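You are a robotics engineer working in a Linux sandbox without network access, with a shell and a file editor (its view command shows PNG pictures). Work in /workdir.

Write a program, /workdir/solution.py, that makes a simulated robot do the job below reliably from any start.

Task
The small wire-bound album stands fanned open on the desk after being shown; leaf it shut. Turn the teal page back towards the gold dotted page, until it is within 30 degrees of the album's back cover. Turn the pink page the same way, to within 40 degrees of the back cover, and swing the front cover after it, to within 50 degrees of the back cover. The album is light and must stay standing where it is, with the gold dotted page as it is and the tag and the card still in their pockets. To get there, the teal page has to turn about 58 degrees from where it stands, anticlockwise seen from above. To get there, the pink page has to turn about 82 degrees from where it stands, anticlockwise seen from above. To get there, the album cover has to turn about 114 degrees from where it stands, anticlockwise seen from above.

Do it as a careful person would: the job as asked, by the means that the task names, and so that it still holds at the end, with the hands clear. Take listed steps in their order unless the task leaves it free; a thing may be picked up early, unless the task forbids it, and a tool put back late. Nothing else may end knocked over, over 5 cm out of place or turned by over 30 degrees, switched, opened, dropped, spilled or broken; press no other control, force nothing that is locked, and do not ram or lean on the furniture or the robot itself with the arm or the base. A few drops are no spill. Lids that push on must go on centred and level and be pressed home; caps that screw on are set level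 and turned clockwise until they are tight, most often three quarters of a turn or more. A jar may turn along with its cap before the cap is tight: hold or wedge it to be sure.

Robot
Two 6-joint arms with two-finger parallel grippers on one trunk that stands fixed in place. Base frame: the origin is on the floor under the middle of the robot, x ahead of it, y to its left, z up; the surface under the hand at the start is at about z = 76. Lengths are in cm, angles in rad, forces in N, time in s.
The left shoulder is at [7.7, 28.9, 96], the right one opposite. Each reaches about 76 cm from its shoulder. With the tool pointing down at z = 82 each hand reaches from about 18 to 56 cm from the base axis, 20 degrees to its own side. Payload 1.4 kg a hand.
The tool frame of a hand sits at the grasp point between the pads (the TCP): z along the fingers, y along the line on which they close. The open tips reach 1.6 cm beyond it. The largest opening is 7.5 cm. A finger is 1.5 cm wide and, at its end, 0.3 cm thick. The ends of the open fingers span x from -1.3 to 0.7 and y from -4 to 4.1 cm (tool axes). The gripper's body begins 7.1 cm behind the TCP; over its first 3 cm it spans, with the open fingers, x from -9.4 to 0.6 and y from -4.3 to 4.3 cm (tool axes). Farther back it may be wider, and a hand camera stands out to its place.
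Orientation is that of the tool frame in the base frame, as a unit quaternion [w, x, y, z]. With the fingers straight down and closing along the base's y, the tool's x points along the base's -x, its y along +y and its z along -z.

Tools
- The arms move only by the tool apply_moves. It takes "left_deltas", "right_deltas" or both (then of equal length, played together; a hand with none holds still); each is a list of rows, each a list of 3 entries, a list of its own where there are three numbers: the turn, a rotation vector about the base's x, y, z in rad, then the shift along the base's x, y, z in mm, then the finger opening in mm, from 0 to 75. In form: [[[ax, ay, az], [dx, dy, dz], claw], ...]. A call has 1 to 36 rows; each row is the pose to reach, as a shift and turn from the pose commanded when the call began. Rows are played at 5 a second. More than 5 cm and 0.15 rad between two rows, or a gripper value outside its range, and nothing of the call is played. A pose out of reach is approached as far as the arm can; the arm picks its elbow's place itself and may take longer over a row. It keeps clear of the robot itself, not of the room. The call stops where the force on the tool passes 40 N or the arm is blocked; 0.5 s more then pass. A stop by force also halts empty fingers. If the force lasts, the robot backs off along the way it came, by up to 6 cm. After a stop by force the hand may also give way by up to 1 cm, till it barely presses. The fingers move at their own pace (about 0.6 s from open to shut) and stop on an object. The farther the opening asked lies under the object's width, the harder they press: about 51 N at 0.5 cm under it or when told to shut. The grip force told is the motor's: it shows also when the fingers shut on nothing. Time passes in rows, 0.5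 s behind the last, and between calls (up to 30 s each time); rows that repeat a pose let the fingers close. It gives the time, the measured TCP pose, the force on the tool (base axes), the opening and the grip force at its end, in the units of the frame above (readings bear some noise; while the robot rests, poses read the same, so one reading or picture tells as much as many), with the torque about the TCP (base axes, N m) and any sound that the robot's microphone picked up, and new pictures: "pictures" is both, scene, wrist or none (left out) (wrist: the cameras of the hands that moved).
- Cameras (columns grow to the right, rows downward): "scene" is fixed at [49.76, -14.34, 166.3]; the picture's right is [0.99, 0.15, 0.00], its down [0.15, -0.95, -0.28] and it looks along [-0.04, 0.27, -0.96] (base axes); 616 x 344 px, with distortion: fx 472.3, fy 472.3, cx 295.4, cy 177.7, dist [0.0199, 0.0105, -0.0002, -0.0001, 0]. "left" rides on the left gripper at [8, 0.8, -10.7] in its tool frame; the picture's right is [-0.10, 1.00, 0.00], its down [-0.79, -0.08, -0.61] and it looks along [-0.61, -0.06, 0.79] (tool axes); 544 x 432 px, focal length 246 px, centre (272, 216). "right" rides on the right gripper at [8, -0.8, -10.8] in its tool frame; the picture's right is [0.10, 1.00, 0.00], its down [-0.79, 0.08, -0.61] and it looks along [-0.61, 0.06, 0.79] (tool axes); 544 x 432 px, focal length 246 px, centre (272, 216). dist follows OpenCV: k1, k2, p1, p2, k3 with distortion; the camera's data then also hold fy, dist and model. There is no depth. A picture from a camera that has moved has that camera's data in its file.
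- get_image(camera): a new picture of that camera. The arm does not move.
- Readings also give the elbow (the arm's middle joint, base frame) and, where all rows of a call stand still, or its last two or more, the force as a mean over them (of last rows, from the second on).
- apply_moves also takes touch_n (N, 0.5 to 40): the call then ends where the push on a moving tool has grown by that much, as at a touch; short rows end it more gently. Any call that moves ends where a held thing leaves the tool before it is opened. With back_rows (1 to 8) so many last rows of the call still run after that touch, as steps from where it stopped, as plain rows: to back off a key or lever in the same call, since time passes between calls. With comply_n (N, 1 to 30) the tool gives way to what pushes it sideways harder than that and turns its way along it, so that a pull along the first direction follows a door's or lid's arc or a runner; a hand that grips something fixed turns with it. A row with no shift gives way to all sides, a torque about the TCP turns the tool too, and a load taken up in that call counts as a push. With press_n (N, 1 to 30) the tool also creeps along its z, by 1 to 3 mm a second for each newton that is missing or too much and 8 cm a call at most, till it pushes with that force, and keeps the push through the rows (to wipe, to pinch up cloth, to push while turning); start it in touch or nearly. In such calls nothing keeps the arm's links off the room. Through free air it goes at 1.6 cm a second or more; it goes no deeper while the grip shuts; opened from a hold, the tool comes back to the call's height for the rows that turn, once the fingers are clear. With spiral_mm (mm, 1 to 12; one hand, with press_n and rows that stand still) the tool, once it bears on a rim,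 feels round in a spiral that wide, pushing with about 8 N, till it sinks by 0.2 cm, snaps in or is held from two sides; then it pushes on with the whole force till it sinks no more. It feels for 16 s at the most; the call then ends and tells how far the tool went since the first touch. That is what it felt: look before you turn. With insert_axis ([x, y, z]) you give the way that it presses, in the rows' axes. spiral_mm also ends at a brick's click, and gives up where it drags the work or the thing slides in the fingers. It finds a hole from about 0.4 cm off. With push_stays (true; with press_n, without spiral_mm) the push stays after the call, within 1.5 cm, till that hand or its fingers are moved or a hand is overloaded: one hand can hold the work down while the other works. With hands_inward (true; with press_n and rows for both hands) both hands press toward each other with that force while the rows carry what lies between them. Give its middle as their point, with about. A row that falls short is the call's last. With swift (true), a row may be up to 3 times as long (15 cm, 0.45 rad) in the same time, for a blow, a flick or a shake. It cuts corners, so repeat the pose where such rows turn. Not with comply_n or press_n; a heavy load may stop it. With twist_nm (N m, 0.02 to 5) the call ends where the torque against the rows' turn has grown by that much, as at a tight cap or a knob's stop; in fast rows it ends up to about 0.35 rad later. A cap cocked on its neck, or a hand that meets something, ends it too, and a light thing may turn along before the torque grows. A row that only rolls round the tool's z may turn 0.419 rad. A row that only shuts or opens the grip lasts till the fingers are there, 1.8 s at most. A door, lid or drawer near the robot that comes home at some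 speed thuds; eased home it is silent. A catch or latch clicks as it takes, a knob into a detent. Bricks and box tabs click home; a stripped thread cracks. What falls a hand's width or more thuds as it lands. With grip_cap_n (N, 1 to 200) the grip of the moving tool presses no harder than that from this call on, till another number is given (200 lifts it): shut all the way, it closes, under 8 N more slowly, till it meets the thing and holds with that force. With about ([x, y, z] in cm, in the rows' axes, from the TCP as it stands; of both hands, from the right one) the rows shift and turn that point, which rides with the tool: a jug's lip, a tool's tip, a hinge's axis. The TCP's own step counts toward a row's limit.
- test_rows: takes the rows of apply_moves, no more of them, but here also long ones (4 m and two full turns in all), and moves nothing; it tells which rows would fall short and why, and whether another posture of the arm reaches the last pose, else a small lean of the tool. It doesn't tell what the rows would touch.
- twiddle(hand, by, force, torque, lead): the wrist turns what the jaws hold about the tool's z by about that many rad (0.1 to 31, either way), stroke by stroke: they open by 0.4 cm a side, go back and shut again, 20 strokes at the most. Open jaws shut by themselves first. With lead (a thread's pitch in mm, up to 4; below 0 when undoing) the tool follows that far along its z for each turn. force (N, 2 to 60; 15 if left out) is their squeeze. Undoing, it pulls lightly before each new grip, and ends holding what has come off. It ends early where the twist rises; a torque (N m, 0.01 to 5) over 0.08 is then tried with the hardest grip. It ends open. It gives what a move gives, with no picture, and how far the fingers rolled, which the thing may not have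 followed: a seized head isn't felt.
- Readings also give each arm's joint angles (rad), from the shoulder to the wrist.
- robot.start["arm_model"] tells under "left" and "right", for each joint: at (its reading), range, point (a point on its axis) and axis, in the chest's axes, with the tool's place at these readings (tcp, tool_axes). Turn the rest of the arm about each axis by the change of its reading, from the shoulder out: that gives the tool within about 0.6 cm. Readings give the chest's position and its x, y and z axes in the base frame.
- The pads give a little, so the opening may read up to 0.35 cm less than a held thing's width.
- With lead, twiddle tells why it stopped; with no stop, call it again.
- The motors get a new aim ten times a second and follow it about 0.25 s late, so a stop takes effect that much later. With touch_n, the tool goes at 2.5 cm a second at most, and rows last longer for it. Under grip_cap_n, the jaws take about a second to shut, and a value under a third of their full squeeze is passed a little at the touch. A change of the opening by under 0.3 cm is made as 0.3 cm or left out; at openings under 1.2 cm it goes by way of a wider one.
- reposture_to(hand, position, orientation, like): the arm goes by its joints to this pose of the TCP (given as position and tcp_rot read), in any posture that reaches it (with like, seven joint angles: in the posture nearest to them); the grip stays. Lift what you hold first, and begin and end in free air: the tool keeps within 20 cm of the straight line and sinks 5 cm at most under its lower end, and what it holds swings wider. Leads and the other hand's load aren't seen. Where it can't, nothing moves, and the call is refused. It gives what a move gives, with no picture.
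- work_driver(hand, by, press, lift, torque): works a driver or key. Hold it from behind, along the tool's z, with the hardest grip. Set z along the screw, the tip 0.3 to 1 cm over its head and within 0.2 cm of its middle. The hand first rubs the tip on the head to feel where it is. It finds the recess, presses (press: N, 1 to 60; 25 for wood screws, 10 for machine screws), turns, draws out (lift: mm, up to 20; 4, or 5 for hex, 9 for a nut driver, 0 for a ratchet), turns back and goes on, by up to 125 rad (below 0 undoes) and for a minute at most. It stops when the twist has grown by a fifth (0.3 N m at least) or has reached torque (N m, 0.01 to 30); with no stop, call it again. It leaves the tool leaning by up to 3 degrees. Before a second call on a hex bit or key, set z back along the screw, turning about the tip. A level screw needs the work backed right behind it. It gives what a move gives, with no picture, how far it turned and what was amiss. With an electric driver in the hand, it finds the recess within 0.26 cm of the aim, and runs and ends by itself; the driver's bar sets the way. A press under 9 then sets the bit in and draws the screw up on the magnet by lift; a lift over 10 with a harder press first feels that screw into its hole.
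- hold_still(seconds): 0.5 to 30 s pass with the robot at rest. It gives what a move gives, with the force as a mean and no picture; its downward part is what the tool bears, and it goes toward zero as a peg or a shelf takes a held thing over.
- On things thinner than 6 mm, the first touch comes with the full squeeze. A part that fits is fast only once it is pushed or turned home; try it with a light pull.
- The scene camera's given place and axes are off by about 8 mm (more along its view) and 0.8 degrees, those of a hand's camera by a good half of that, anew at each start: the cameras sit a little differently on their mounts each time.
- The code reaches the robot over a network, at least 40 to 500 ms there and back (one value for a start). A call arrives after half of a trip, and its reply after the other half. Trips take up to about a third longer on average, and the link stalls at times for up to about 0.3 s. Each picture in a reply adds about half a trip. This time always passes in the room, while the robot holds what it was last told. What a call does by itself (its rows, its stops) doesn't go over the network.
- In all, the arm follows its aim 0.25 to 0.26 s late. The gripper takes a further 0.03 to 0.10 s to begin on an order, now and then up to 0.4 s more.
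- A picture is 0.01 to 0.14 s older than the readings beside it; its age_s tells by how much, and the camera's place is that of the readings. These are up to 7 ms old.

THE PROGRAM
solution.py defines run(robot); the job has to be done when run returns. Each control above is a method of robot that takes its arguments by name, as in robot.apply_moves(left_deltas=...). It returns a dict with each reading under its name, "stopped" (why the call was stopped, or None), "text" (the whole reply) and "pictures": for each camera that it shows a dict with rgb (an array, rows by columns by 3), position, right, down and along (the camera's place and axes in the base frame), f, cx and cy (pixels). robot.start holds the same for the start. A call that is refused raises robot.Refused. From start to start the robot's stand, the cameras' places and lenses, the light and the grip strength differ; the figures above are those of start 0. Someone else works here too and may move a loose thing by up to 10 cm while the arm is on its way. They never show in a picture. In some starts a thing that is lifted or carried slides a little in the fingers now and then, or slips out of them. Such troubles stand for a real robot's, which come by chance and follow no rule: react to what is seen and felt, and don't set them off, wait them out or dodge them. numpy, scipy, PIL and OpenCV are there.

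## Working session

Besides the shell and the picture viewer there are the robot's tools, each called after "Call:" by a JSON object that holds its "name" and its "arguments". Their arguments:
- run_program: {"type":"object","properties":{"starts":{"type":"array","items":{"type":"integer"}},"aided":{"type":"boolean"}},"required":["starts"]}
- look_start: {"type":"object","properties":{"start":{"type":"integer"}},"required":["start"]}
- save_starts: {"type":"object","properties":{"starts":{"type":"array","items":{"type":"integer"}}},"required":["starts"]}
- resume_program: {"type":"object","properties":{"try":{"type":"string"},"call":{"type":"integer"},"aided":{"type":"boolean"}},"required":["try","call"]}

Start 0 reads:
clock: 0.0
left_position: [31.37, 11.36, 97.65]
left_tcp_rot: [0.003, 0.002, 1.0, -0.003]
left_wrist_force: [-0.4, -0.1, 0.1]
left_torque: [-0.01, 0.0, -0.01]
left_grip_width: 7.49
left_grasp_force: 0.1
left_joint angles: [0.559, 0.297, 0.0, 1.496, 1.342, 1.569, 0.557]
left_elbow: [14.31, 24.79, 121.19]
right_position: [30.66, -12.94, 97.61]
right_tcp_rot: [0.0, -0.001, 1.0, 0.003]
right_wrist_force: [-0.3, 1.0, 0.5]
right_torque: [0.02, -0.03, -0.01]
right_grip_width: 7.49
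right_grasp_force: 0.0
right_joint angles: [0.529, 0.246, 0.0, 1.564, 1.328, 1.564, 0.527]
right_elbow: [13.29, -25.8, 121.63]
chest position: [-0.02, -0.0, 96.01]
chest axes: [[1.0, -0.0002, 0.0], [0.0002, 1.0, 0.0], [0.0, 0.0, 1.0]]
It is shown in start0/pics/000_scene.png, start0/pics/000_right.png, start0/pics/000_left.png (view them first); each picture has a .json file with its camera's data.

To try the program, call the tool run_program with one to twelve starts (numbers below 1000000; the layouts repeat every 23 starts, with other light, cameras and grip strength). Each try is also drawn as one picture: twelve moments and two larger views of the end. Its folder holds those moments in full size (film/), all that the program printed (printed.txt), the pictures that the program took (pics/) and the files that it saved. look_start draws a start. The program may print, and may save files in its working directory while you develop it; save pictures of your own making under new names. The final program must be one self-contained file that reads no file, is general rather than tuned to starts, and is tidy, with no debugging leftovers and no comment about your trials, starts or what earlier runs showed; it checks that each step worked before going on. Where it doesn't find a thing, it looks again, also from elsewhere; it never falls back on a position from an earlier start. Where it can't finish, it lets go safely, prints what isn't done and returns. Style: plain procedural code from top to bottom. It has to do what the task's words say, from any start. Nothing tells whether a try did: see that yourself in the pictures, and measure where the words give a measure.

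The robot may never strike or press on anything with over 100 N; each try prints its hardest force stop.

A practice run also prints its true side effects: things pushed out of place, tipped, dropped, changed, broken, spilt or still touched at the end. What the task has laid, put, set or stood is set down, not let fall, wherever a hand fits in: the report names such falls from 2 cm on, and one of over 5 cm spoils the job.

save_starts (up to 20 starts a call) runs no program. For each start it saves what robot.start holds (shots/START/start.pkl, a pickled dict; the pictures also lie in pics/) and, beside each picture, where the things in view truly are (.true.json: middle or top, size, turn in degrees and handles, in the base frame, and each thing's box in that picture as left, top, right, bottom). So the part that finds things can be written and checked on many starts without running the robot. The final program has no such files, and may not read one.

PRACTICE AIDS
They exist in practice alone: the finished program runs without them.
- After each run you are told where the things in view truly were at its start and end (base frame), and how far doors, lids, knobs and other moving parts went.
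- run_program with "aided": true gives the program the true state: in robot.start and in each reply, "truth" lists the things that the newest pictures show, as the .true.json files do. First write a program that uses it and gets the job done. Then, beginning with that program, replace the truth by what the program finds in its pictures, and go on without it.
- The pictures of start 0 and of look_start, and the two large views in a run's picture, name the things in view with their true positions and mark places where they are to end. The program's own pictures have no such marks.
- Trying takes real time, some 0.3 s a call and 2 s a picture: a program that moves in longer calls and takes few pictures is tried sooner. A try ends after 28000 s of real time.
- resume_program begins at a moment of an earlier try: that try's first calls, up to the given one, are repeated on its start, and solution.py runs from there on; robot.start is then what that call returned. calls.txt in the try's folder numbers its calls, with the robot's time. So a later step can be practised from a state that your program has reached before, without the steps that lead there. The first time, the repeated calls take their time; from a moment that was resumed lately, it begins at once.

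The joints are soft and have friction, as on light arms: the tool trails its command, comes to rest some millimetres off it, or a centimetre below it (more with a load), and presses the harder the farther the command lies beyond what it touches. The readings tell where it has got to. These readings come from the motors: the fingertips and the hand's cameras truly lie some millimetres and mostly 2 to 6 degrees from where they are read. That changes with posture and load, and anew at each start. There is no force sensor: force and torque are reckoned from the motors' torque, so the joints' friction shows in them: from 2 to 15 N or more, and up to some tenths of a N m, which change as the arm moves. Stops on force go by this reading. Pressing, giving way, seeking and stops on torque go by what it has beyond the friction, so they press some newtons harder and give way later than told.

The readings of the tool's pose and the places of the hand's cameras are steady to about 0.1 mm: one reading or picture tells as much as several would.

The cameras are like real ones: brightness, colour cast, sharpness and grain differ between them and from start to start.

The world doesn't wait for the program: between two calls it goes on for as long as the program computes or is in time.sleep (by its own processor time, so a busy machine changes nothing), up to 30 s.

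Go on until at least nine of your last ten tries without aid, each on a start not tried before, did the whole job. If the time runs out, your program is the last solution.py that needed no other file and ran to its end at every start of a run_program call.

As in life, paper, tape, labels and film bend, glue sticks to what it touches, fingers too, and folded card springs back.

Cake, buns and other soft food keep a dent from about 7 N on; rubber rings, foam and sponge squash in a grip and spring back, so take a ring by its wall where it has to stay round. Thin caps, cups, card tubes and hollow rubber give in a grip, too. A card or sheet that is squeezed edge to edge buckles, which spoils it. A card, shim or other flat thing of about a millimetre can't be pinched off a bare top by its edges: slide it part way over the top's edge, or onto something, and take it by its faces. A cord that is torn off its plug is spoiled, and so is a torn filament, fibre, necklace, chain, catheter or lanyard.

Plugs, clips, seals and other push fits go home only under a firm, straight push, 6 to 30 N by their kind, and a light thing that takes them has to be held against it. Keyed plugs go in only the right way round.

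```bash
cd /workdir; ls -laR . | head -50; cat start0/pics/*.json; nproc; free -g; python3 -c "import numpy, scipy, cv2, PIL; print(numpy.__version__, scipy.__version__, cv2.__version__, PIL.__version__)"; python3 --version
```

```text
.:
total 16
drwxr-xr-x  4 agent agent 4096 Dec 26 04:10 .
drwxr-xr-x 22 root  root  4096 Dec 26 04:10 ..
drwxr-xr-x  2 agent agent 4096 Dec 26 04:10 pics
drwxr-xr-x  3 agent agent 4096 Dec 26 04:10 start0

./pics:
total 8
drwxr-xr-x 2 agent agent 4096 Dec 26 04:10 .
drwxr-xr-x 4 agent agent 4096 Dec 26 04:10 ..

./start0:
total 12
drwxr-xr-x 3 agent agent 4096 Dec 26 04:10 .
drwxr-xr-x 4 agent agent 4096 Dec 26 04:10 ..
drwxr-xr-x 2 agent agent 4096 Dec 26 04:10 pics

./start0/pics:
total 980
drwxr-xr-x 2 agent agent   4096 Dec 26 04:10 .
drwxr-xr-x 3 agent agent   4096 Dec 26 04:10 ..
-rw-r--r-- 1 agent agent    195 Jan  1  1970 000_left.json
-rw-r--r-- 1 agent agent 323206 Jan  1  1970 000_left.png
-rw-r--r-- 1 agent agent    194 Jan  1  1970 000_right.json
-rw-r--r-- 1 agent agent 345464 Jan  1  1970 000_right.png
-rw-r--r-- 1 agent agent    274 Jan  1  1970 000_scene.json
-rw-r--r-- 1 agent agent 307701 Jan  1  1970 000_scene.png
{"position": [23.37, 12.16, 108.31], "right": [0.1007, 0.9949, -0.005], "down": [0.7833, -0.0762, 0.6169], "along": [0.6135, -0.066, -0.787], "f": 246.3, "cx": 272.0, "cy": 216.0, "age_s": 0.101}{"position": [22.58, -13.8, 108.4], "right": [-0.0989, 0.9951, 0.0068], "down": [0.7875, 0.0741, 0.6119], "along": [0.6083, 0.0659, -0.791], "f": 246.3, "cx": 272.0, "cy": 216.0, "age_s": 0.098}{"position": [49.76, -14.34, 166.3], "right": [0.9881, 0.1539, 0.0], "down": [0.1479, -0.9491, -0.2782], "along": [-0.0428, 0.2749, -0.9605], "f": 472.3, "cx": 295.4, "cy": 177.7, "fy": 472.3, "dist": [0.0199, 0.0105, -0.0002,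 -0.0001, 0], "model": "radial", "age_s": 0.104}2
               total        used        free      shared  buff/cache   available
Mem:               3           0           3           0           0           3
Swap:              0           0           0
2.3.5 1.16.1 4.12.0 12.3.0
Python 3.13.15
```

View /workdir/start0/pics/000_scene.png

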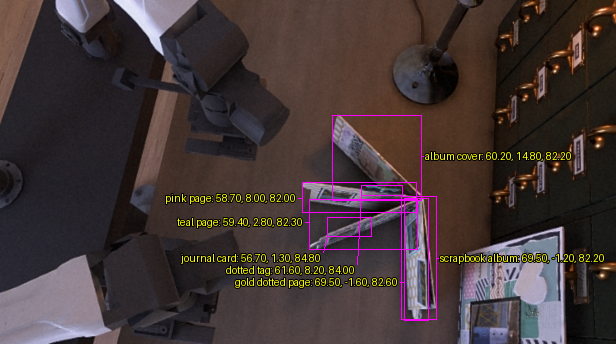

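View /workdir/start0/pics/000_right.png

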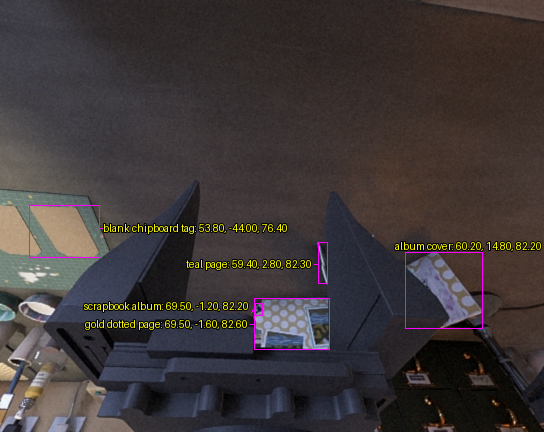

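View /workdir/start0/pics/000_left.png

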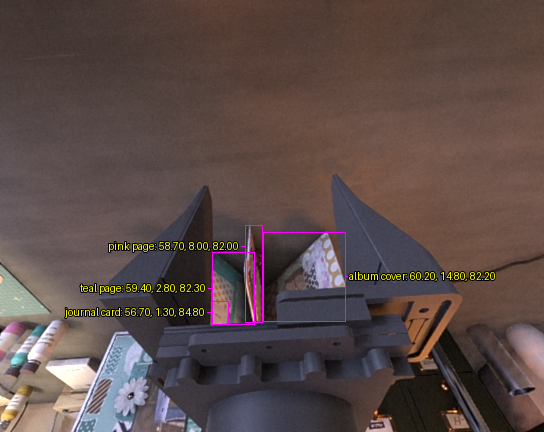

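Call:
{"name": "save_starts", "arguments": {"starts": [0,1,2,3,4,5,6,7,8,9,10,11,12,13,14,15,16,17,18,19]}}

```text
shots/0: start.pkl, pics/000_scene.true.json, pics/000_right.true.json, pics/000_left.true.json
shots/1: start.pkl, pics/000_scene.true.json, pics/000_right.true.json, pics/000_left.true.json
shots/2: start.pkl, pics/000_scene.true.json, pics/000_right.true.json, pics/000_left.true.json
shots/3: start.pkl, pics/000_scene.true.json, pics/000_right.true.json, pics/000_left.true.json
shots/4: start.pkl, pics/000_scene.true.json, pics/000_right.true.json, pics/000_left.true.json
shots/5: start.pkl, pics/000_scene.true.json, pics/000_right.true.json, pics/000_left.true.json
shots/6: start.pkl, pics/000_scene.true.json, pics/000_right.true.json, pics/000_left.true.json
shots/7: start.pkl, pics/000_scene.true.json, pics/000_right.true.json, pics/000_left.true.json
shots/8: start.pkl, pics/000_scene.true.json, pics/000_right.true.json, pics/000_left.true.json
shots/9: start.pkl, pics/000_scene.true.json, pics/000_right.true.json, pics/000_left.true.json
shots/10: start.pkl, pics/000_scene.true.json, pics/000_right.true.json, pics/000_left.true.json
shots/11: start.pkl, pics/000_scene.true.json, pics/000_right.true.json, pics/000_left.true.json
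shots/12: start.pkl, pics/000_scene.true.json, pics/000_right.true.json, pics/000_left.true.json
shots/13: start.pkl, pics/000_scene.true.json, pics/000_right.true.json, pics/000_left.true.json
shots/14: start.pkl, pics/000_scene.true.json, pics/000_right.true.json, pics/000_left.true.json
shots/15: start.pkl, pics/000_scene.true.json, pics/000_right.true.json, pics/000_left.true.json
shots/16: start.pkl, pics/000_scene.true.json, pics/000_right.true.json, pics/000_left.true.json
shots/17: start.pkl, pics/000_scene.true.json, pics/000_right.true.json, pics/000_left.true.json
shots/18: start.pkl, pics/000_scene.true.json, pics/000_right.true.json, pics/000_left.true.json
shots/19: start.pkl, pics/000_scene.true.json, pics/000_right.true.json, pics/000_left.true.json
```

Call:
{"name": "look_start", "arguments": {"start": 1}}

```text
clock: 0.0
left_position: [26.58, 5.8, 100.71]
left_tcp_rot: [0.002, 0.002, 1.0, 0.004]
left_wrist_force: [0.5, 1.0, -0.4]
left_torque: [0.0, -0.01, -0.01]
left_grip_width: 7.51
left_grasp_force: 0.2
left_joint angles: [0.773, 0.302, 0.0, 1.368, 1.473, 1.578, 0.77]
left_elbow: [13.1, 23.1, 121.19]
right_position: [35.48, -27.06, 97.64]
right_tcp_rot: [0.0, 0.0, 1.0, 0.004]
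right_wrist_force: [0.1, 0.6, 0.1]
right_torque: [0.01, 0.01, -0.02]
right_grip_width: 7.51
right_grasp_force: 0.2
right_joint angles: [0.082, 0.258, 0.0, 1.548, 1.333, 1.564, 0.082]
right_elbow: [14.7, -29.31, 121.49]
chest position: [-0.02, 0.01, 96.0]
chest axes: [[1.0, -0.0002, 0.0], [0.0002, 1.0, 0.0], [0.0, 0.0, 1.0]]
pictures: runs/002_start1/pics/000_scene.png, runs/002_start1/pics/000_right.png, runs/002_start1/pics/000_left.png
```

```bash
cd /workdir; ls shots/0 shots/0/pics; cat shots/0/pics/000_scene.true.json; echo; python3 -c "
import pickle
s=pickle.load(open('shots/0/start.pkl','rb'))
for k,v in s.items():
    if k=='pictures':
        for c,p in v.items(): print(c,{a:(b if a!='rgb' else b.shape) for a,b in p.items()})
    else: print(k,':',v)
"
```

```text
shots/0:
pics
start.pkl

shots/0/pics:
000_left.json
000_left.png
000_left.true.json
000_right.json
000_right.png
000_right.true.json
000_scene.json
000_scene.png
000_scene.true.json
{"time_s": 0.0, "things": [{"name": "teal page", "centre": [59.4, 2.8, 82.3], "handles": [[51.6, -1.9, 83.6]], "moves": "turns", "axis": [0.0, 0.0, -1.0], "pivot": [67.8, 8.0, 82.2], "now": 70.0, "shut_open": [0.0, 182.0], "box": [309, 199, 417, 249]}, {"name": "pink page", "centre": [58.7, 8.0, 82.0], "handles": [[48.9, 7.8, 86.5]], "moves": "turns", "axis": [0.0, 0.0, -1.0], "pivot": [67.8, 8.0, 82.2], "now": 100.0, "shut_open": [0.0, 186.0], "box": [302, 182, 416, 212]}, {"name": "album cover", "centre": [60.2, 14.8, 82.2], "handles": [[53.0, 20.7, 86.5]], "moves": "turns", "axis": [0.0, 0.0, -1.0], "pivot": [67.8, 8.0, 82.2], "now": 139.3, "shut_open": [0.0, 194.0], "box": [332, 115, 421, 200]}, {"name": "journal card", "centre": [56.7, 1.3, 84.8], "size": [7.8, 0.1, 8.4], "yaw": -150.0, "tilt": 0, "foot_top_z": [80.6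, 89.0], "box": [327, 217, 371, 236]}, {"name": "dotted tag", "centre": [61.6, 8.2, 84.0], "size": [7.0, 0.3, 12.9], "yaw": -180.0, "tilt": 0, "foot_top_z": [77.6, 90.4], "box": [361, 185, 402, 195]}, {"name": "scrapbook album", "centre": [69.5, -1.2, 82.2], "size": [20.4, 5.5, 12.5], "yaw": -90.0, "tilt": 0, "foot_top_z": [76.0, 88.5], "box": [401, 196, 436, 319]}, {"name": "gold dotted page", "centre": [69.5, -1.6, 82.6], "handles": [[70.7, -10.7, 80.8]], "moves": "turns", "axis": [0.0, 0.0, -1.0], "pivot": [67.8, 8.0, 82.2], "now": 3.2, "shut_open": [0.0, 178.0], "box": [404, 198, 428, 320]}, {"name": "blank chipboard tag", "centre": [53.8, -44.0, 76.4], "size": [7.0, 11.0, 0.2], "yaw": -87.0, "tilt": 0, "foot_top_z": [76.3, 76.4]}]}
stopped : None
text : clock: 0.0
left_position: [31.37, 11.36, 97.65]
left_tcp_rot: [0.003, 0.002, 1.0, -0.003]
left_wrist_force: [-0.4, -0.1, 0.1]
left_torque: [-0.01, 0.0, -0.01]
left_grip_width: 7.49
left_grasp_force: 0.1
left_joint angles: [0.559, 0.297, 0.0, 1.496, 1.342, 1.569, 0.557]
left_elbow: [14.31, 24.79, 121.19]
right_position: [30.66, -12.94, 97.61]
right_tcp_rot: [0.0, -0.001, 1.0, 0.003]
right_wrist_force: [-0.3, 1.0, 0.5]
right_torque: [0.02, -0.03, -0.01]
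right_grip_width: 7.49
right_grasp_force: 0.0
right_joint angles: [0.529, 0.246, 0.0, 1.564, 1.328, 1.564, 0.527]
right_elbow: [13.29, -25.8, 121.63]
chest position: [-0.02, -0.0, 96.01]
chest axes: [[1.0, -0.0002, 0.0], [0.0002, 1.0, 0.0], [0.0, 0.0, 1.0]]
clock : 0.0
left_position : [31.37, 11.36, 97.65]
left_tcp_rot : [0.003, 0.002, 1.0, -0.003]
left_wrist_force : [-0.4, -0.1, 0.1]
left_torque : [-0.01, 0.0, -0.01]
left_grip_width : 7.49
left_grasp_force : 0.1
left_joint angles : [0.559, 0.297, 0.0, 1.496, 1.342, 1.569, 0.557]
left_elbow : [14.31, 24.79, 121.19]
right_position : [30.66, -12.94, 97.61]
right_tcp_rot : [0.0, -0.001, 1.0, 0.003]
right_wrist_force : [-0.3, 1.0, 0.5]
right_torque : [0.02, -0.03, -0.01]
right_grip_width : 7.49
right_grasp_force : 0.0
right_joint angles : [0.529, 0.246, 0.0, 1.564, 1.328, 1.564, 0.527]
right_elbow : [13.29, -25.8, 121.63]
chest position : [-0.02, -0.0, 96.01]
chest axes : [[1.0, -0.0002, 0.0], [0.0002, 1.0, 0.0], [0.0, 0.0, 1.0]]
scene {'position': array([ 49.76, -14.34, 166.3 ]), 'right': array([0.9881, 0.1539, 0.    ]), 'down': array([ 0.1479, -0.9491, -0.2782]), 'along': array([-0.0428,  0.2749, -0.9605]), 'f': 472.3, 'cx': 295.4, 'cy': 177.7, 'fy': 472.3, 'dist': array([ 0.0199,  0.0105, -0.0002, -0.0001,  0.    ]), 'model': 'radial', 'age_s': 0.104, 'rgb': (344, 616, 3)}
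right {'position': array([ 22.58, -13.8 , 108.4 ]), 'right': array([-0.0989,  0.9951,  0.0068]), 'down': array([0.7875, 0.0741, 0.6119]), 'along': array([ 0.6083,  0.0659, -0.791 ]), 'f': 246.3, 'cx': 272.0, 'cy': 216.0, 'age_s': 0.098, 'rgb': (432, 544, 3)}
left {'position': array([ 23.37,  12.16, 108.31]), 'right': array([ 0.1007,  0.9949, -0.005 ]), 'down': array([ 0.7833, -0.0762,  0.6169]), 'along': array([ 0.6135, -0.066 , -0.787 ]), 'f': 246.3, 'cx': 272.0, 'cy': 216.0, 'age_s': 0.101, 'rgb': (432, 544, 3)}
arm_model : {'left': {'at': [0.55903, 0.29758, 0.0, 1.49505, 1.34146, 1.5694, 0.55589], 'range': [[-2.58309, 3.01942], [-1.53589, 2.05949], [0.0, 0.0], [0.03491, 3.05433], [-1.53589, 1.53589], [0.03491, 3.10669], [-2.05949, 2.05949]], 'point': [[6.0, 30.0, -4.09], [7.69, 28.94, 0.0], [7.69, 28.94, 0.0], [14.26, 24.83, 25.24], [35.64, 11.46, 25.7], [39.03, 9.34, 18.33], [35.7, 11.41, 14.77]], 'axis': [[0.0, 0.0, -1.0], [0.5304, 0.8478, 0.0], [0.0, 0.0, 0.0], [0.5304, 0.8478, 0.0], [0.5304, 0.8478, 0.0], [0.8478, -0.5303, 0.0075], [-0.0057, 0.0051, 1.0]], 'slides': [False, False, False, False, False, False, False], 'tcp': [31.38, 11.36, 1.65], 'tool_axes': [[-1.0, 0.0031, -0.0057], [0.0031, 1.0, -0.0051], [0.0057, -0.0051, -1.0]]}, 'right': {'at': [0.52796, 0.24557, 0.0, 1.56434, 1.32872, 1.56416, 0.52639], 'range': [[-2.58309, 3.01942], [-1.53589, 2.05949], [0.0, 0.0], [0.03491, 3.05433], [-1.53589, 1.53589], [0.03491, 3.10669], [-2.05949, 2.05949]], 'point': [[6.0, -30.0, -4.09], [7.73, -28.99, 0.0], [7.73, -28.99, 0.0], [13.27, -25.76, 25.61], [35.06, -13.05, 25.64], [38.49, -11.05, 18.25], [35.08, -13.01, 14.71]], 'axis': [[0.0, 0.0, 1.0], [-0.5038, 0.8638, 0.0], [0.0, 0.0, 0.0], [-0.5038, 0.8638, 0.0], [-0.5038, 0.8638, 0.0], [-0.8638, -0.5038, -0.003], [-0.0008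, 0.0072, -1.0]], 'slides': [False, False, False, False, False, False, False], 'tcp': [30.67, -12.93, 1.61], 'tool_axes': [[-1.0, -0.0016, 0.0007], [-0.0016, 1.0, 0.0072], [-0.0008, 0.0072, -1.0]]}}
```

View /workdir/runs/002_start1/pics/000_scene.png

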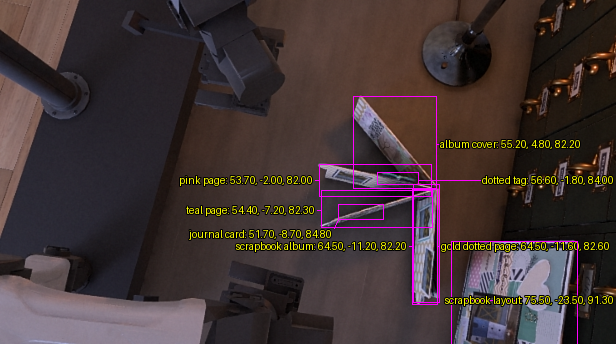

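Call:
{"name": "save_starts", "arguments": {"starts": [20,21,22,23,24,25,26,27,28,29,30,31,32,33,34,35,36,37,38,39]}}

```text
shots/20: start.pkl, pics/000_scene.true.json, pics/000_right.true.json, pics/000_left.true.json
shots/21: start.pkl, pics/000_scene.true.json, pics/000_right.true.json, pics/000_left.true.json
shots/22: start.pkl, pics/000_scene.true.json, pics/000_right.true.json, pics/000_left.true.json
shots/23: start.pkl, pics/000_scene.true.json, pics/000_right.true.json, pics/000_left.true.json
shots/24: start.pkl, pics/000_scene.true.json, pics/000_right.true.json, pics/000_left.true.json
shots/25: start.pkl, pics/000_scene.true.json, pics/000_right.true.json, pics/000_left.true.json
shots/26: start.pkl, pics/000_scene.true.json, pics/000_right.true.json, pics/000_left.true.json
shots/27: start.pkl, pics/000_scene.true.json, pics/000_right.true.json, pics/000_left.true.json
shots/28: start.pkl, pics/000_scene.true.json, pics/000_right.true.json, pics/000_left.true.json
shots/29: start.pkl, pics/000_scene.true.json, pics/000_right.true.json, pics/000_left.true.json
shots/30: start.pkl, pics/000_scene.true.json, pics/000_right.true.json, pics/000_left.true.json
shots/31: start.pkl, pics/000_scene.true.json, pics/000_right.true.json, pics/000_left.true.json
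shots/32: start.pkl, pics/000_scene.true.json, pics/000_right.true.json, pics/000_left.true.json
shots/33: start.pkl, pics/000_scene.true.json, pics/000_right.true.json, pics/000_left.true.json
shots/34: start.pkl, pics/000_scene.true.json, pics/000_right.true.json, pics/000_left.true.json
shots/35: start.pkl, pics/000_scene.true.json, pics/000_right.true.json, pics/000_left.true.json
shots/36: start.pkl, pics/000_scene.true.json, pics/000_right.true.json, pics/000_left.true.json
shots/37: start.pkl, pics/000_scene.true.json, pics/000_right.true.json, pics/000_left.true.json
shots/38: start.pkl, pics/000_scene.true.json, pics/000_right.true.json, pics/000_left.true.json
shots/39: start.pkl, pics/000_scene.true.json, pics/000_right.true.json, pics/000_left.true.json
```

```bash
cd /workdir; cat > tab.py <<'E'
import json,pickle,glob,numpy as np
for s in sorted(int(d.split('/')[1]) for d in glob.glob('shots/*')):
    t={x['name']:x for x in json.load(open(f'shots/{s}/pics/000_scene.true.json'))['things']}
    st=pickle.load(open(f'shots/{s}/start.pkl','rb'))
    c=st['pictures']['scene']
    print(s,t['teal page']['pivot'],t['scrapbook album']['yaw'],[t[k]['now'] if k in t else None for k in ['gold dotted page','teal page','pink page','album cover']],'cam',c['position'],c['along'],c['f'],c['rgb'].shape,'L',st['left_position'],'R',st['right_position'],[k for k in t if k not in('gold dotted page','teal page','pink page','album cover','scrapbook album','journal card','dotted tag')])
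E
python3 tab.py
```

```text
0 [67.8, 8.0, 82.2] -90.0 [3.2, 70.0, 100.0, 139.3] cam [ 49.76 -14.34 166.3 ] [-0.0428  0.2749 -0.9605] 472.3 (344, 616, 3) L [31.37, 11.36, 97.65] R [30.66, -12.94, 97.61] ['blank chipboard tag']
1 [62.8, -2.0, 82.2] -90.0 [3.2, 70.0, 100.0, 139.3] cam [ 44.58 -18.38 169.56] [-0.0386  0.1637 -0.9858] 472.3 (344, 616, 3) L [26.58, 5.8, 100.71] R [35.48, -27.06, 97.64] ['blank chipboard tag', 'scrapbook layout', 'lid', 'white paint bottle']
2 [62.8, 3.0, 82.2] -90.0 [3.2, 70.0, 100.0, 139.3] cam [ 34.42  14.93 168.03] [ 0.0843 -0.2815 -0.9559] 472.3 (344, 616, 3) L [25.52, 9.58, 100.72] R [29.88, -14.76, 97.58] ['blank chipboard tag']
3 [67.8, 8.0, 82.2] -90.0 [3.2, 70.0, 100.0, 139.3] cam [ 59.35  23.37 164.25] [-0.1803 -0.2908 -0.9396] 472.3 (344, 616, 3) L [31.96, 9.56, 97.69] R [29.65, -15.32, 97.57] ['blank chipboard tag']
4 [62.8, -2.0, 82.2] -90.0 [3.2, 70.0, 100.0, 139.3] cam [ 46.97 -18.22 168.64] [-0.0491  0.1056 -0.9932] 441.0 (344, 616, 3) L [27.04, 4.15, 100.23] R [28.53, -17.28, 101.61] ['metal table lamp']
5 [62.8, 3.0, 82.2] -90.0 [3.2, 70.0, 100.0, 139.3] cam [ 60.59 -15.45 166.05] [-0.1887  0.1686 -0.9674] 472.3 (344, 616, 3) L [31.74, 10.52, 97.64] R [36.58, -21.35, 97.61] ['blank chipboard tag', 'scrapbook layout', 'metal table lamp', 'lamp button', 'lid', 'white paint bottle']Traceback (most recent call last):
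  File "/workdir/tab.py", line 6, in <module>
    print(s,t['teal page']['pivot'],t['scrapbook album']['yaw'],[t[k]['now'] if k in t else None for k in ['gold dotted page','teal page','pink page','album cover']],'cam',c['position'],c['along'],c['f'],c['rgb'].shape,'L',st['left_position'],'R',st['right_position'],[k for k in t if k not in('gold dotted page','teal page','pink page','album cover','scrapbook album','journal card','dotted tag')])
                                    ~^^^^^^^^^^^^^^^^^^^
KeyError: 'scrapbook album'
```

```bash
cd /workdir; cat > tab.py <<'E'
import json,pickle,glob,numpy as np
for s in sorted(int(d.split('/')[1]) for d in glob.glob('shots/*')):
    t={}
    for c in ('left','right','scene'):
        t.update({x['name']:x for x in json.load(open(f'shots/{s}/pics/000_{c}.true.json'))['things']})
    st=pickle.load(open(f'shots/{s}/start.pkl','rb'))
    c=st['pictures']['scene']
    print(s,t['teal page']['pivot'],t.get('scrapbook album',{}).get('yaw'),[t[k]['now'] if k in t else None for k in ['gold dotted page','teal page','pink page','album cover']],'cam',c['position'],c['along'],c['f'],'L',st['left_position'],'R',st['right_position'], st['chest position'])
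    for k in t:
        if k in ('metal table lamp','scrapbook layout'): print('      ',k,{a:b for a,b in t[k].items() if a not in('box','name')})
E
python3 tab.py
python3 - <<'E'
import cv2,numpy as np
for j in range(0,40,10):
    ims=[]
    for s in range(j,j+10):
        im=cv2.imread(f'/workdir/shots/{s}/pics/000_scene.png'); cv2.putText(im,str(s),(5,25),0,0.9,(0,255,255),2); ims.append(im)
    ims+= [np.zeros_like(im)]*2
    cv2.imwrite(f'/workdir/pics/m{j}.png',np.vstack([np.hstack(ims[i:i+3]) for i in range(0,12,3)]))
E
```

```text
0 [67.8, 8.0, 82.2] -90.0 [3.2, 70.0, 100.0, 139.3] cam [ 49.76 -14.34 166.3 ] [-0.0428  0.2749 -0.9605] 472.3 L [31.37, 11.36, 97.65] R [30.66, -12.94, 97.61] [-0.02, -0.0, 96.01]
1 [62.8, -2.0, 82.2] -90.0 [3.2, 70.0, 100.0, 139.3] cam [ 44.58 -18.38 169.56] [-0.0386  0.1637 -0.9858] 472.3 L [26.58, 5.8, 100.71] R [35.48, -27.06, 97.64] [-0.02, 0.01, 96.0]
       scrapbook layout {'centre': [75.5, -23.5, 91.3], 'size': [30.5, 1.3, 30.5], 'yaw': -90.0, 'tilt': 4, 'foot_top_z': [76.0, 106.5]}
2 [62.8, 3.0, 82.2] -90.0 [3.2, 70.0, 100.0, 139.3] cam [ 34.42  14.93 168.03] [ 0.0843 -0.2815 -0.9559] 472.3 L [25.52, 9.58, 100.72] R [29.88, -14.76, 97.58] [0.01, 0.0, 95.99]
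3 [67.8, 8.0, 82.2] -90.0 [3.2, 70.0, 100.0, 139.3] cam [ 59.35  23.37 164.25] [-0.1803 -0.2908 -0.9396] 472.3 L [31.96, 9.56, 97.69] R [29.65, -15.32, 97.57] [0.02, 0.01, 96.0]
4 [62.8, -2.0, 82.2] -90.0 [3.2, 70.0, 100.0, 139.3] cam [ 46.97 -18.22 168.64] [-0.0491  0.1056 -0.9932] 441.0 L [27.04, 4.15, 100.23] R [28.53, -17.28, 101.61] [-0.01, -0.0, 96.02]
       metal table lamp {'centre': [65.0, 28.4, 108.1], 'size': [14.0, 14.0, 64.3], 'yaw': -90.0, 'tilt': 0, 'foot_top_z': [76.0, 140.3]}
5 [62.8, 3.0, 82.2] -90.0 [3.2, 70.0, 100.0, 139.3] cam [ 60.59 -15.45 166.05] [-0.1887  0.1686 -0.9674] 472.3 L [31.74, 10.52, 97.64] R [36.58, -21.35, 97.61] [0.0, -0.01, 96.0]
       scrapbook layout {'centre': [75.5, -18.5, 91.3], 'size': [30.5, 1.3, 30.5], 'yaw': -90.0, 'tilt': 4, 'foot_top_z': [76.0, 106.5]}
       metal table lamp {'centre': [65.0, 33.4, 108.1], 'size': [14.0, 14.0, 64.3], 'yaw': -90.0, 'tilt': 0, 'foot_top_z': [76.0, 140.3]}
6 [67.8, 8.0, 82.2] None [3.2, 70.0, 100.0, 139.3] cam [ 61.5   -9.35 166.22] [-0.1992  0.1818 -0.9629] 356.2 L [24.94, 10.51, 101.96] R [29.67, -15.15, 97.58] [-0.01, 0.0, 95.99]
7 [62.8, -2.0, 82.2] -90.0 [3.2, 70.0, 100.0, 139.3] cam [ 54.96  19.25 164.77] [-0.1838 -0.3244 -0.9279] 472.3 L [27.02, 4.92, 99.93] R [32.04, -22.96, 100.86] [0.02, 0.01, 96.0]
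       metal table lamp {'centre': [65.0, 28.4, 108.1], 'size': [14.0, 14.0, 64.3], 'yaw': -90.0, 'tilt': 0, 'foot_top_z': [76.0, 140.3]}
       scrapbook layout {'centre': [75.5, -23.5, 91.3], 'size': [30.5, 1.3, 30.5], 'yaw': -90.0, 'tilt': 4, 'foot_top_z': [76.0, 106.5]}
8 [62.8, 3.0, 82.2] -90.0 [3.2, 70.0, 100.0, 139.3] cam [ 48.   -15.15 203.44] [-0.0814  0.1333 -0.9877] 472.3 L [31.28, 11.74, 97.6] R [29.32, -15.83, 97.55] [-0.02, 0.02, 96.0]
       metal table lamp {'centre': [65.0, 33.4, 108.1], 'size': [14.0, 14.0, 64.3], 'yaw': -90.0, 'tilt': 0, 'foot_top_z': [76.0, 140.3]}
9 [62.8, -2.0, 82.2] -90.0 [3.2, 70.0, 100.0, 139.3] cam [ 54.17  19.08 178.58] [-0.1452 -0.2763 -0.9501] 472.3 L [29.35, 41.4, 97.32] R [28.61, -17.02, 102.59] [0.0, 0.01, 96.01]
       metal table lamp {'centre': [65.0, 28.4, 108.1], 'size': [14.0, 14.0, 64.3], 'yaw': -90.0, 'tilt': 0, 'foot_top_z': [76.0, 140.3]}
10 [62.8, 3.0, 82.2] -90.0 [3.2, 70.0, 100.0, 139.3] cam [ 62.76  22.89 200.51] [-0.1968 -0.2217 -0.955 ] 472.3 L [26.89, 5.08, 97.65] R [29.92, -14.72, 97.6] [0.01, -0.02, 96.0]
11 [62.8, -2.0, 82.2] -90.0 [3.2, 70.0, 100.0, 139.3] cam [ 47.19 -17.79 168.46] [-0.0827  0.1067 -0.9908] 406.3 L [27.11, 3.88, 97.69] R [32.48, -22.33, 97.55] [0.02, 0.02, 95.99]
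       scrapbook layout {'centre': [75.5, -23.5, 91.3], 'size': [30.5, 1.3, 30.5], 'yaw': -90.0, 'tilt': 4, 'foot_top_z': [76.0, 106.5]}
       metal table lamp {'centre': [65.0, 28.4, 108.1], 'size': [14.0, 14.0, 64.3], 'yaw': -90.0, 'tilt': 0, 'foot_top_z': [76.0, 140.3]}
12 [62.8, 3.0, 82.2] -90.0 [3.2, 70.0, 100.0, 139.3] cam [ 52.41 -10.8  168.08] [-0.1726  0.0681 -0.9826] 352.5 L [26.32, 7.25, 97.7] R [29.21, -16.26, 97.59] [0.0, 0.0, 95.99]
13 [62.8, -2.0, 82.2] -90.0 [3.2, 70.0, 100.0, 139.3] cam [ 48.28 -21.62 167.94] [-0.0802  0.1585 -0.9841] 459.0 L [27.03, 4.2, 97.68] R [33.76, -25.5, 100.51] [0.01, 0.0, 96.02]
       scrapbook layout {'centre': [75.5, -23.5, 91.3], 'size': [30.5, 1.3, 30.5], 'yaw': -90.0, 'tilt': 4, 'foot_top_z': [76.0, 106.5]}
       metal table lamp {'centre': [65.0, 28.4, 108.1], 'size': [14.0, 14.0, 64.3], 'yaw': -90.0, 'tilt': 0, 'foot_top_z': [76.0, 140.3]}
14 [62.8, 3.0, 82.2] -90.0 [3.2, 70.0, 100.0, 139.3] cam [ 15.91  20.5  171.44] [ 0.3213 -0.2723 -0.907 ] 417.6 L [28.03, 43.3, 97.29] R [32.81, -21.79, 99.65] [0.0, -0.03, 95.98]
       metal table lamp {'centre': [65.0, 33.4, 108.1], 'size': [14.0, 14.0, 64.3], 'yaw': -90.0, 'tilt': 0, 'foot_top_z': [76.0, 140.3]}
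       scrapbook layout {'centre': [75.5, -18.5, 91.3], 'size': [30.5, 1.3, 30.5], 'yaw': -90.0, 'tilt': 4, 'foot_top_z': [76.0, 106.5]}
15 [62.8, -2.0, 82.2] -90.0 [3.2, 70.0, 100.0, 139.3] cam [ 20.62  12.23 176.9 ] [ 0.3034 -0.0329 -0.9523] 472.3 L [29.26, 41.28, 97.36] R [28.15, -17.69, 102.03] [-0.0, 0.0, 96.01]
       metal table lamp {'centre': [65.0, 28.4, 108.1], 'size': [14.0, 14.0, 64.3], 'yaw': -90.0, 'tilt': 0, 'foot_top_z': [76.0, 140.3]}
16 [62.8, 3.0, 82.2] -90.0 [3.2, 70.0, 100.0, 139.3] cam [ 50.26 -32.27 199.27] [-0.0961  0.3021 -0.9484] 472.3 L [31.31, 11.71, 97.6] R [29.76, -14.41, 97.6] [-0.01, -0.0, 96.0]
       metal table lamp {'centre': [65.0, 33.4, 108.1], 'size': [14.0, 14.0, 64.3], 'yaw': -90.0, 'tilt': 0, 'foot_top_z': [76.0, 140.3]}
17 [62.8, -2.0, 82.2] -90.0 [3.2, 70.0, 100.0, 139.3] cam [ 32.16   9.48 167.59] [ 0.1641 -0.2995 -0.9399] 472.3 L [26.51, 6.86, 97.62] R [31.77, -23.33, 97.62] [0.0, 0.02, 95.98]
       metal table lamp {'centre': [65.0, 28.4, 108.1], 'size': [14.0, 14.0, 64.3], 'yaw': -90.0, 'tilt': 0, 'foot_top_z': [76.0, 140.3]}
       scrapbook layout {'centre': [75.5, -23.5, 91.3], 'size': [30.5, 1.3, 30.5], 'yaw': -90.0, 'tilt': 4, 'foot_top_z': [76.0, 106.5]}
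18 [62.8, 3.0, 82.2] -90.0 [3.2, 70.0, 100.0, 139.3] cam [ 55.95 -19.44 165.01] [-0.178   0.1968 -0.9641] 454.2 L [31.9, 9.87, 97.6] R [34.28, -19.65, 97.58] [0.0, 0.01, 96.01]
       metal table lamp {'centre': [65.0, 33.4, 108.1], 'size': [14.0, 14.0, 64.3], 'yaw': -90.0, 'tilt': 0, 'foot_top_z': [76.0, 140.3]}
       scrapbook layout {'centre': [75.5, -18.5, 91.3], 'size': [30.5, 1.3, 30.5], 'yaw': -90.0, 'tilt': 4, 'foot_top_z': [76.0, 106.5]}
19 [62.8, 3.0, 82.2] -90.0 [3.2, 70.0, 100.0, 139.3] cam [ 63.69  19.21 164.1 ] [-0.2984 -0.2793 -0.9127] 472.3 L [26.27, 7.27, 97.63] R [29.2, -16.03, 97.66] [-0.01, 0.01, 96.0]
20 [62.8, 3.0, 82.2] -90.0 [3.2, 70.0, 100.0, 139.3] cam [ 36.12  39.95 174.51] [ 0.054  -0.4881 -0.8711] 472.3 L [28.16, 43.47, 97.54] R [29.89, -15.02, 100.0] [0.0, 0.01, 96.01]
       metal table lamp {'centre': [65.0, 33.4, 108.1], 'size': [14.0, 14.0, 64.3], 'yaw': -90.0, 'tilt': 0, 'foot_top_z': [76.0, 140.3]}
21 [62.8, 3.0, 82.2] -90.0 [3.2, 70.0, 100.0, 139.3] cam [ 41.42 -16.42 167.43] [ 0.0497  0.2782 -0.9592] 472.3 L [31.91, 9.97, 97.65] R [28.57, -17.38, 102.39] [-0.01, -0.01, 96.01]
       metal table lamp {'centre': [65.0, 33.4, 108.1], 'size': [14.0, 14.0, 64.3], 'yaw': -90.0, 'tilt': 0, 'foot_top_z': [76.0, 140.3]}
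22 [62.8, 3.0, 82.2] -90.0 [3.2, 70.0, 100.0, 139.3] cam [ 34.69  14.6  167.58] [ 0.06   -0.2214 -0.9733] 408.4 L [26.29, 7.72, 97.61] R [33.05, -21.75, 97.57] [-0.0, -0.02, 96.0]
       scrapbook layout {'centre': [75.5, -18.5, 91.3], 'size': [30.5, 1.3, 30.5], 'yaw': -90.0, 'tilt': 4, 'foot_top_z': [76.0, 106.5]}
23 [67.8, 8.0, 82.2] -90.0 [3.2, 70.0, 100.0, 139.3] cam [ 18.23  27.91 171.03] [ 0.3553 -0.3075 -0.8827] 451.4 L [26.63, 45.48, 100.08] R [31.39, -11.07, 97.64] [0.0, -0.02, 96.02]
       metal table lamp {'centre': [70.0, 38.4, 108.1], 'size': [14.0, 14.0, 64.3], 'yaw': -90.0, 'tilt': 0, 'foot_top_z': [76.0, 140.3]}
24 [62.8, -2.0, 82.2] -90.0 [3.2, 70.0, 100.0, 139.3] cam [ 72.15  25.04 196.2 ] [-0.2811 -0.2752 -0.9194] 472.3 L [26.72, 5.05, 97.81] R [30.75, -24.62, 97.6] [-0.0, 0.01, 96.01]
25 [62.8, 3.0, 82.2] -90.0 [3.2, 70.0, 100.0, 139.3] cam [ 69.49  22.57 172.16] [-0.3302 -0.2844 -0.9001] 472.3 L [28.21, 43.35, 100.75] R [34.09, -20.0, 97.6] [0.01, -0.02, 96.02]
       metal table lamp {'centre': [65.0, 33.4, 108.1], 'size': [14.0, 14.0, 64.3], 'yaw': -90.0, 'tilt': 0, 'foot_top_z': [76.0, 140.3]}
       scrapbook layout {'centre': [75.5, -18.5, 91.3], 'size': [30.5, 1.3, 30.5], 'yaw': -90.0, 'tilt': 4, 'foot_top_z': [76.0, 106.5]}
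26 [67.8, 8.0, 82.2] -90.0 [3.2, 70.0, 100.0, 139.3] cam [ 63.47 -12.36 201.53] [-0.1227  0.0988 -0.9875] 472.3 L [30.29, 13.86, 100.45] R [31.31, -11.17, 97.59] [-0.01, -0.01, 96.0]
27 [62.8, -2.0, 82.2] -90.0 [3.2, 70.0, 100.0, 139.3] cam [ 53.59  14.33 166.54] [-0.1045 -0.3063 -0.9462] 472.3 L [26.42, 6.76, 97.65] R [30.01, -25.56, 97.57] [0.0, 0.01, 96.01]
       metal table lamp {'centre': [65.0, 28.4, 108.1], 'size': [14.0, 14.0, 64.3], 'yaw': -90.0, 'tilt': 0, 'foot_top_z': [76.0, 140.3]}
28 [62.8, 3.0, 82.2] -90.0 [3.2, 70.0, 100.0, 139.3] cam [ 12.21  19.07 170.29] [ 0.3679 -0.2607 -0.8926] 425.7 L [28.04, 43.41, 97.23] R [32.49, -22.57, 97.58] [0.0, 0.0, 95.98]
       metal table lamp {'centre': [65.0, 33.4, 108.1], 'size': [14.0, 14.0, 64.3], 'yaw': -90.0, 'tilt': 0, 'foot_top_z': [76.0, 140.3]}
       scrapbook layout {'centre': [75.5, -18.5, 91.3], 'size': [30.5, 1.3, 30.5], 'yaw': -90.0, 'tilt': 4, 'foot_top_z': [76.0, 106.5]}
29 [67.8, 8.0, 82.2] -90.0 [3.2, 70.0, 100.0, 139.3] cam [ 51.56  29.59 164.25] [-0.0709 -0.3573 -0.9313] 472.3 L [31.2, 11.02, 97.65] R [31.09, -11.99, 97.62] [0.0, 0.0, 96.0]
30 [62.8, -2.0, 82.2] -90.0 [3.2, 70.0, 100.0, 139.3] cam [ 55.64  22.43 163.43] [-0.1938 -0.3644 -0.9108] 472.3 L [26.67, 6.5, 99.84] R [32.02, -23.01, 97.58] [0.01, 0.01, 96.0]
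       metal table lamp {'centre': [65.0, 28.4, 108.1], 'size': [14.0, 14.0, 64.3], 'yaw': -90.0, 'tilt': 0, 'foot_top_z': [76.0, 140.3]}
       scrapbook layout {'centre': [75.5, -23.5, 91.3], 'size': [30.5, 1.3, 30.5], 'yaw': -90.0, 'tilt': 4, 'foot_top_z': [76.0, 106.5]}
31 [62.8, 3.0, 82.2] -90.0 [3.2, 70.0, 100.0, 139.3] cam [ 66.38  28.35 173.73] [-0.2841 -0.3382 -0.8971] 472.3 L [28.16, 43.4, 97.35] R [29.7, -14.68, 97.55] [0.0, 0.01, 96.01]
       metal table lamp {'centre': [65.0, 33.4, 108.1], 'size': [14.0, 14.0, 64.3], 'yaw': -90.0, 'tilt': 0, 'foot_top_z': [76.0, 140.3]}
32 [62.8, -2.0, 82.2] -90.0 [3.2, 70.0, 100.0, 139.3] cam [ 48.72 -24.29 167.04] [-0.1027  0.2102 -0.9723] 471.9 L [26.61, 6.43, 97.61] R [34.83, -25.1, 97.6] [-0.0, -0.01, 96.0]
       scrapbook layout {'centre': [75.5, -23.5, 91.3], 'size': [30.5, 1.3, 30.5], 'yaw': -90.0, 'tilt': 4, 'foot_top_z': [76.0, 106.5]}
       metal table lamp {'centre': [65.0, 28.4, 108.1], 'size': [14.0, 14.0, 64.3], 'yaw': -90.0, 'tilt': 0, 'foot_top_z': [76.0, 140.3]}
33 [62.8, 3.0, 82.2] -90.0 [3.2, 70.0, 100.0, 139.3] cam [ 50.11   3.03 168.77] [-0.0678 -0.04   -0.9969] 388.1 L [26.53, 6.69, 97.62] R [34.0, -20.17, 97.63] [-0.01, -0.01, 96.0]
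       scrapbook layout {'centre': [75.5, -18.5, 91.3], 'size': [30.5, 1.3, 30.5], 'yaw': -90.0, 'tilt': 4, 'foot_top_z': [76.0, 106.5]}
34 [62.8, -2.0, 82.2] -90.0 [3.2, 70.0, 100.0, 139.3] cam [ 64.95  10.51 164.85] [-0.3201 -0.2195 -0.9216] 472.3 L [26.47, 7.08, 97.65] R [29.54, -26.07, 97.55] [0.01, -0.01, 96.01]
       metal table lamp {'centre': [65.0, 28.4, 108.1], 'size': [14.0, 14.0, 64.3], 'yaw': -90.0, 'tilt': 0, 'foot_top_z': [76.0, 140.3]}
35 [62.8, 3.0, 82.2] -90.0 [3.2, 70.0, 100.0, 139.3] cam [ 54.85  16.48 166.72] [-0.1129 -0.2875 -0.9511] 472.3 L [31.54, 11.53, 97.65] R [28.95, -16.73, 103.15] [0.0, 0.01, 96.0]
       metal table lamp {'centre': [65.0, 33.4, 108.1], 'size': [14.0, 14.0, 64.3], 'yaw': -90.0, 'tilt': 0, 'foot_top_z': [76.0, 140.3]}
36 [62.8, -2.0, 82.2] -90.0 [3.2, 70.0, 100.0, 139.3] cam [ 55.01  10.17 168.3 ] [-0.1921 -0.2177 -0.9569] 472.3 L [27.05, 4.14, 97.69] R [35.21, -29.43, 97.59] [-0.01, 0.01, 96.01]
       scrapbook layout {'centre': [75.5, -23.5, 91.3], 'size': [30.5, 1.3, 30.5], 'yaw': -90.0, 'tilt': 4, 'foot_top_z': [76.0, 106.5]}
       metal table lamp {'centre': [65.0, 28.4, 108.1], 'size': [14.0, 14.0, 64.3], 'yaw': -90.0, 'tilt': 0, 'foot_top_z': [76.0, 140.3]}
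37 [62.8, 3.0, 82.2] -90.0 [3.2, 70.0, 100.0, 139.3] cam [ 52.83  22.1  165.83] [-0.1494 -0.302  -0.9415] 472.3 L [25.59, 9.69, 102.79] R [29.68, -15.06, 97.56] [-0.0, 0.01, 96.0]
38 [62.8, -2.0, 82.2] -90.0 [3.2, 70.0, 100.0, 139.3] cam [ 53.86  13.15 177.9 ] [-0.1466 -0.2168 -0.9651] 472.3 L [29.31, 41.33, 97.39] R [31.45, -23.58, 100.28] [-0.0, 0.02, 96.01]
       metal table lamp {'centre': [65.0, 28.4, 108.1], 'size': [14.0, 14.0, 64.3], 'yaw': -90.0, 'tilt': 0, 'foot_top_z': [76.0, 140.3]}
39 [62.8, 3.0, 82.2] -90.0 [3.2, 70.0, 100.0, 139.3] cam [ 49.67 -10.17 168.56] [-0.1237  0.1306 -0.9837] 332.5 L [26.69, 5.95, 97.63] R [29.73, -15.05, 100.53] [0.01, 0.01, 95.99]
```

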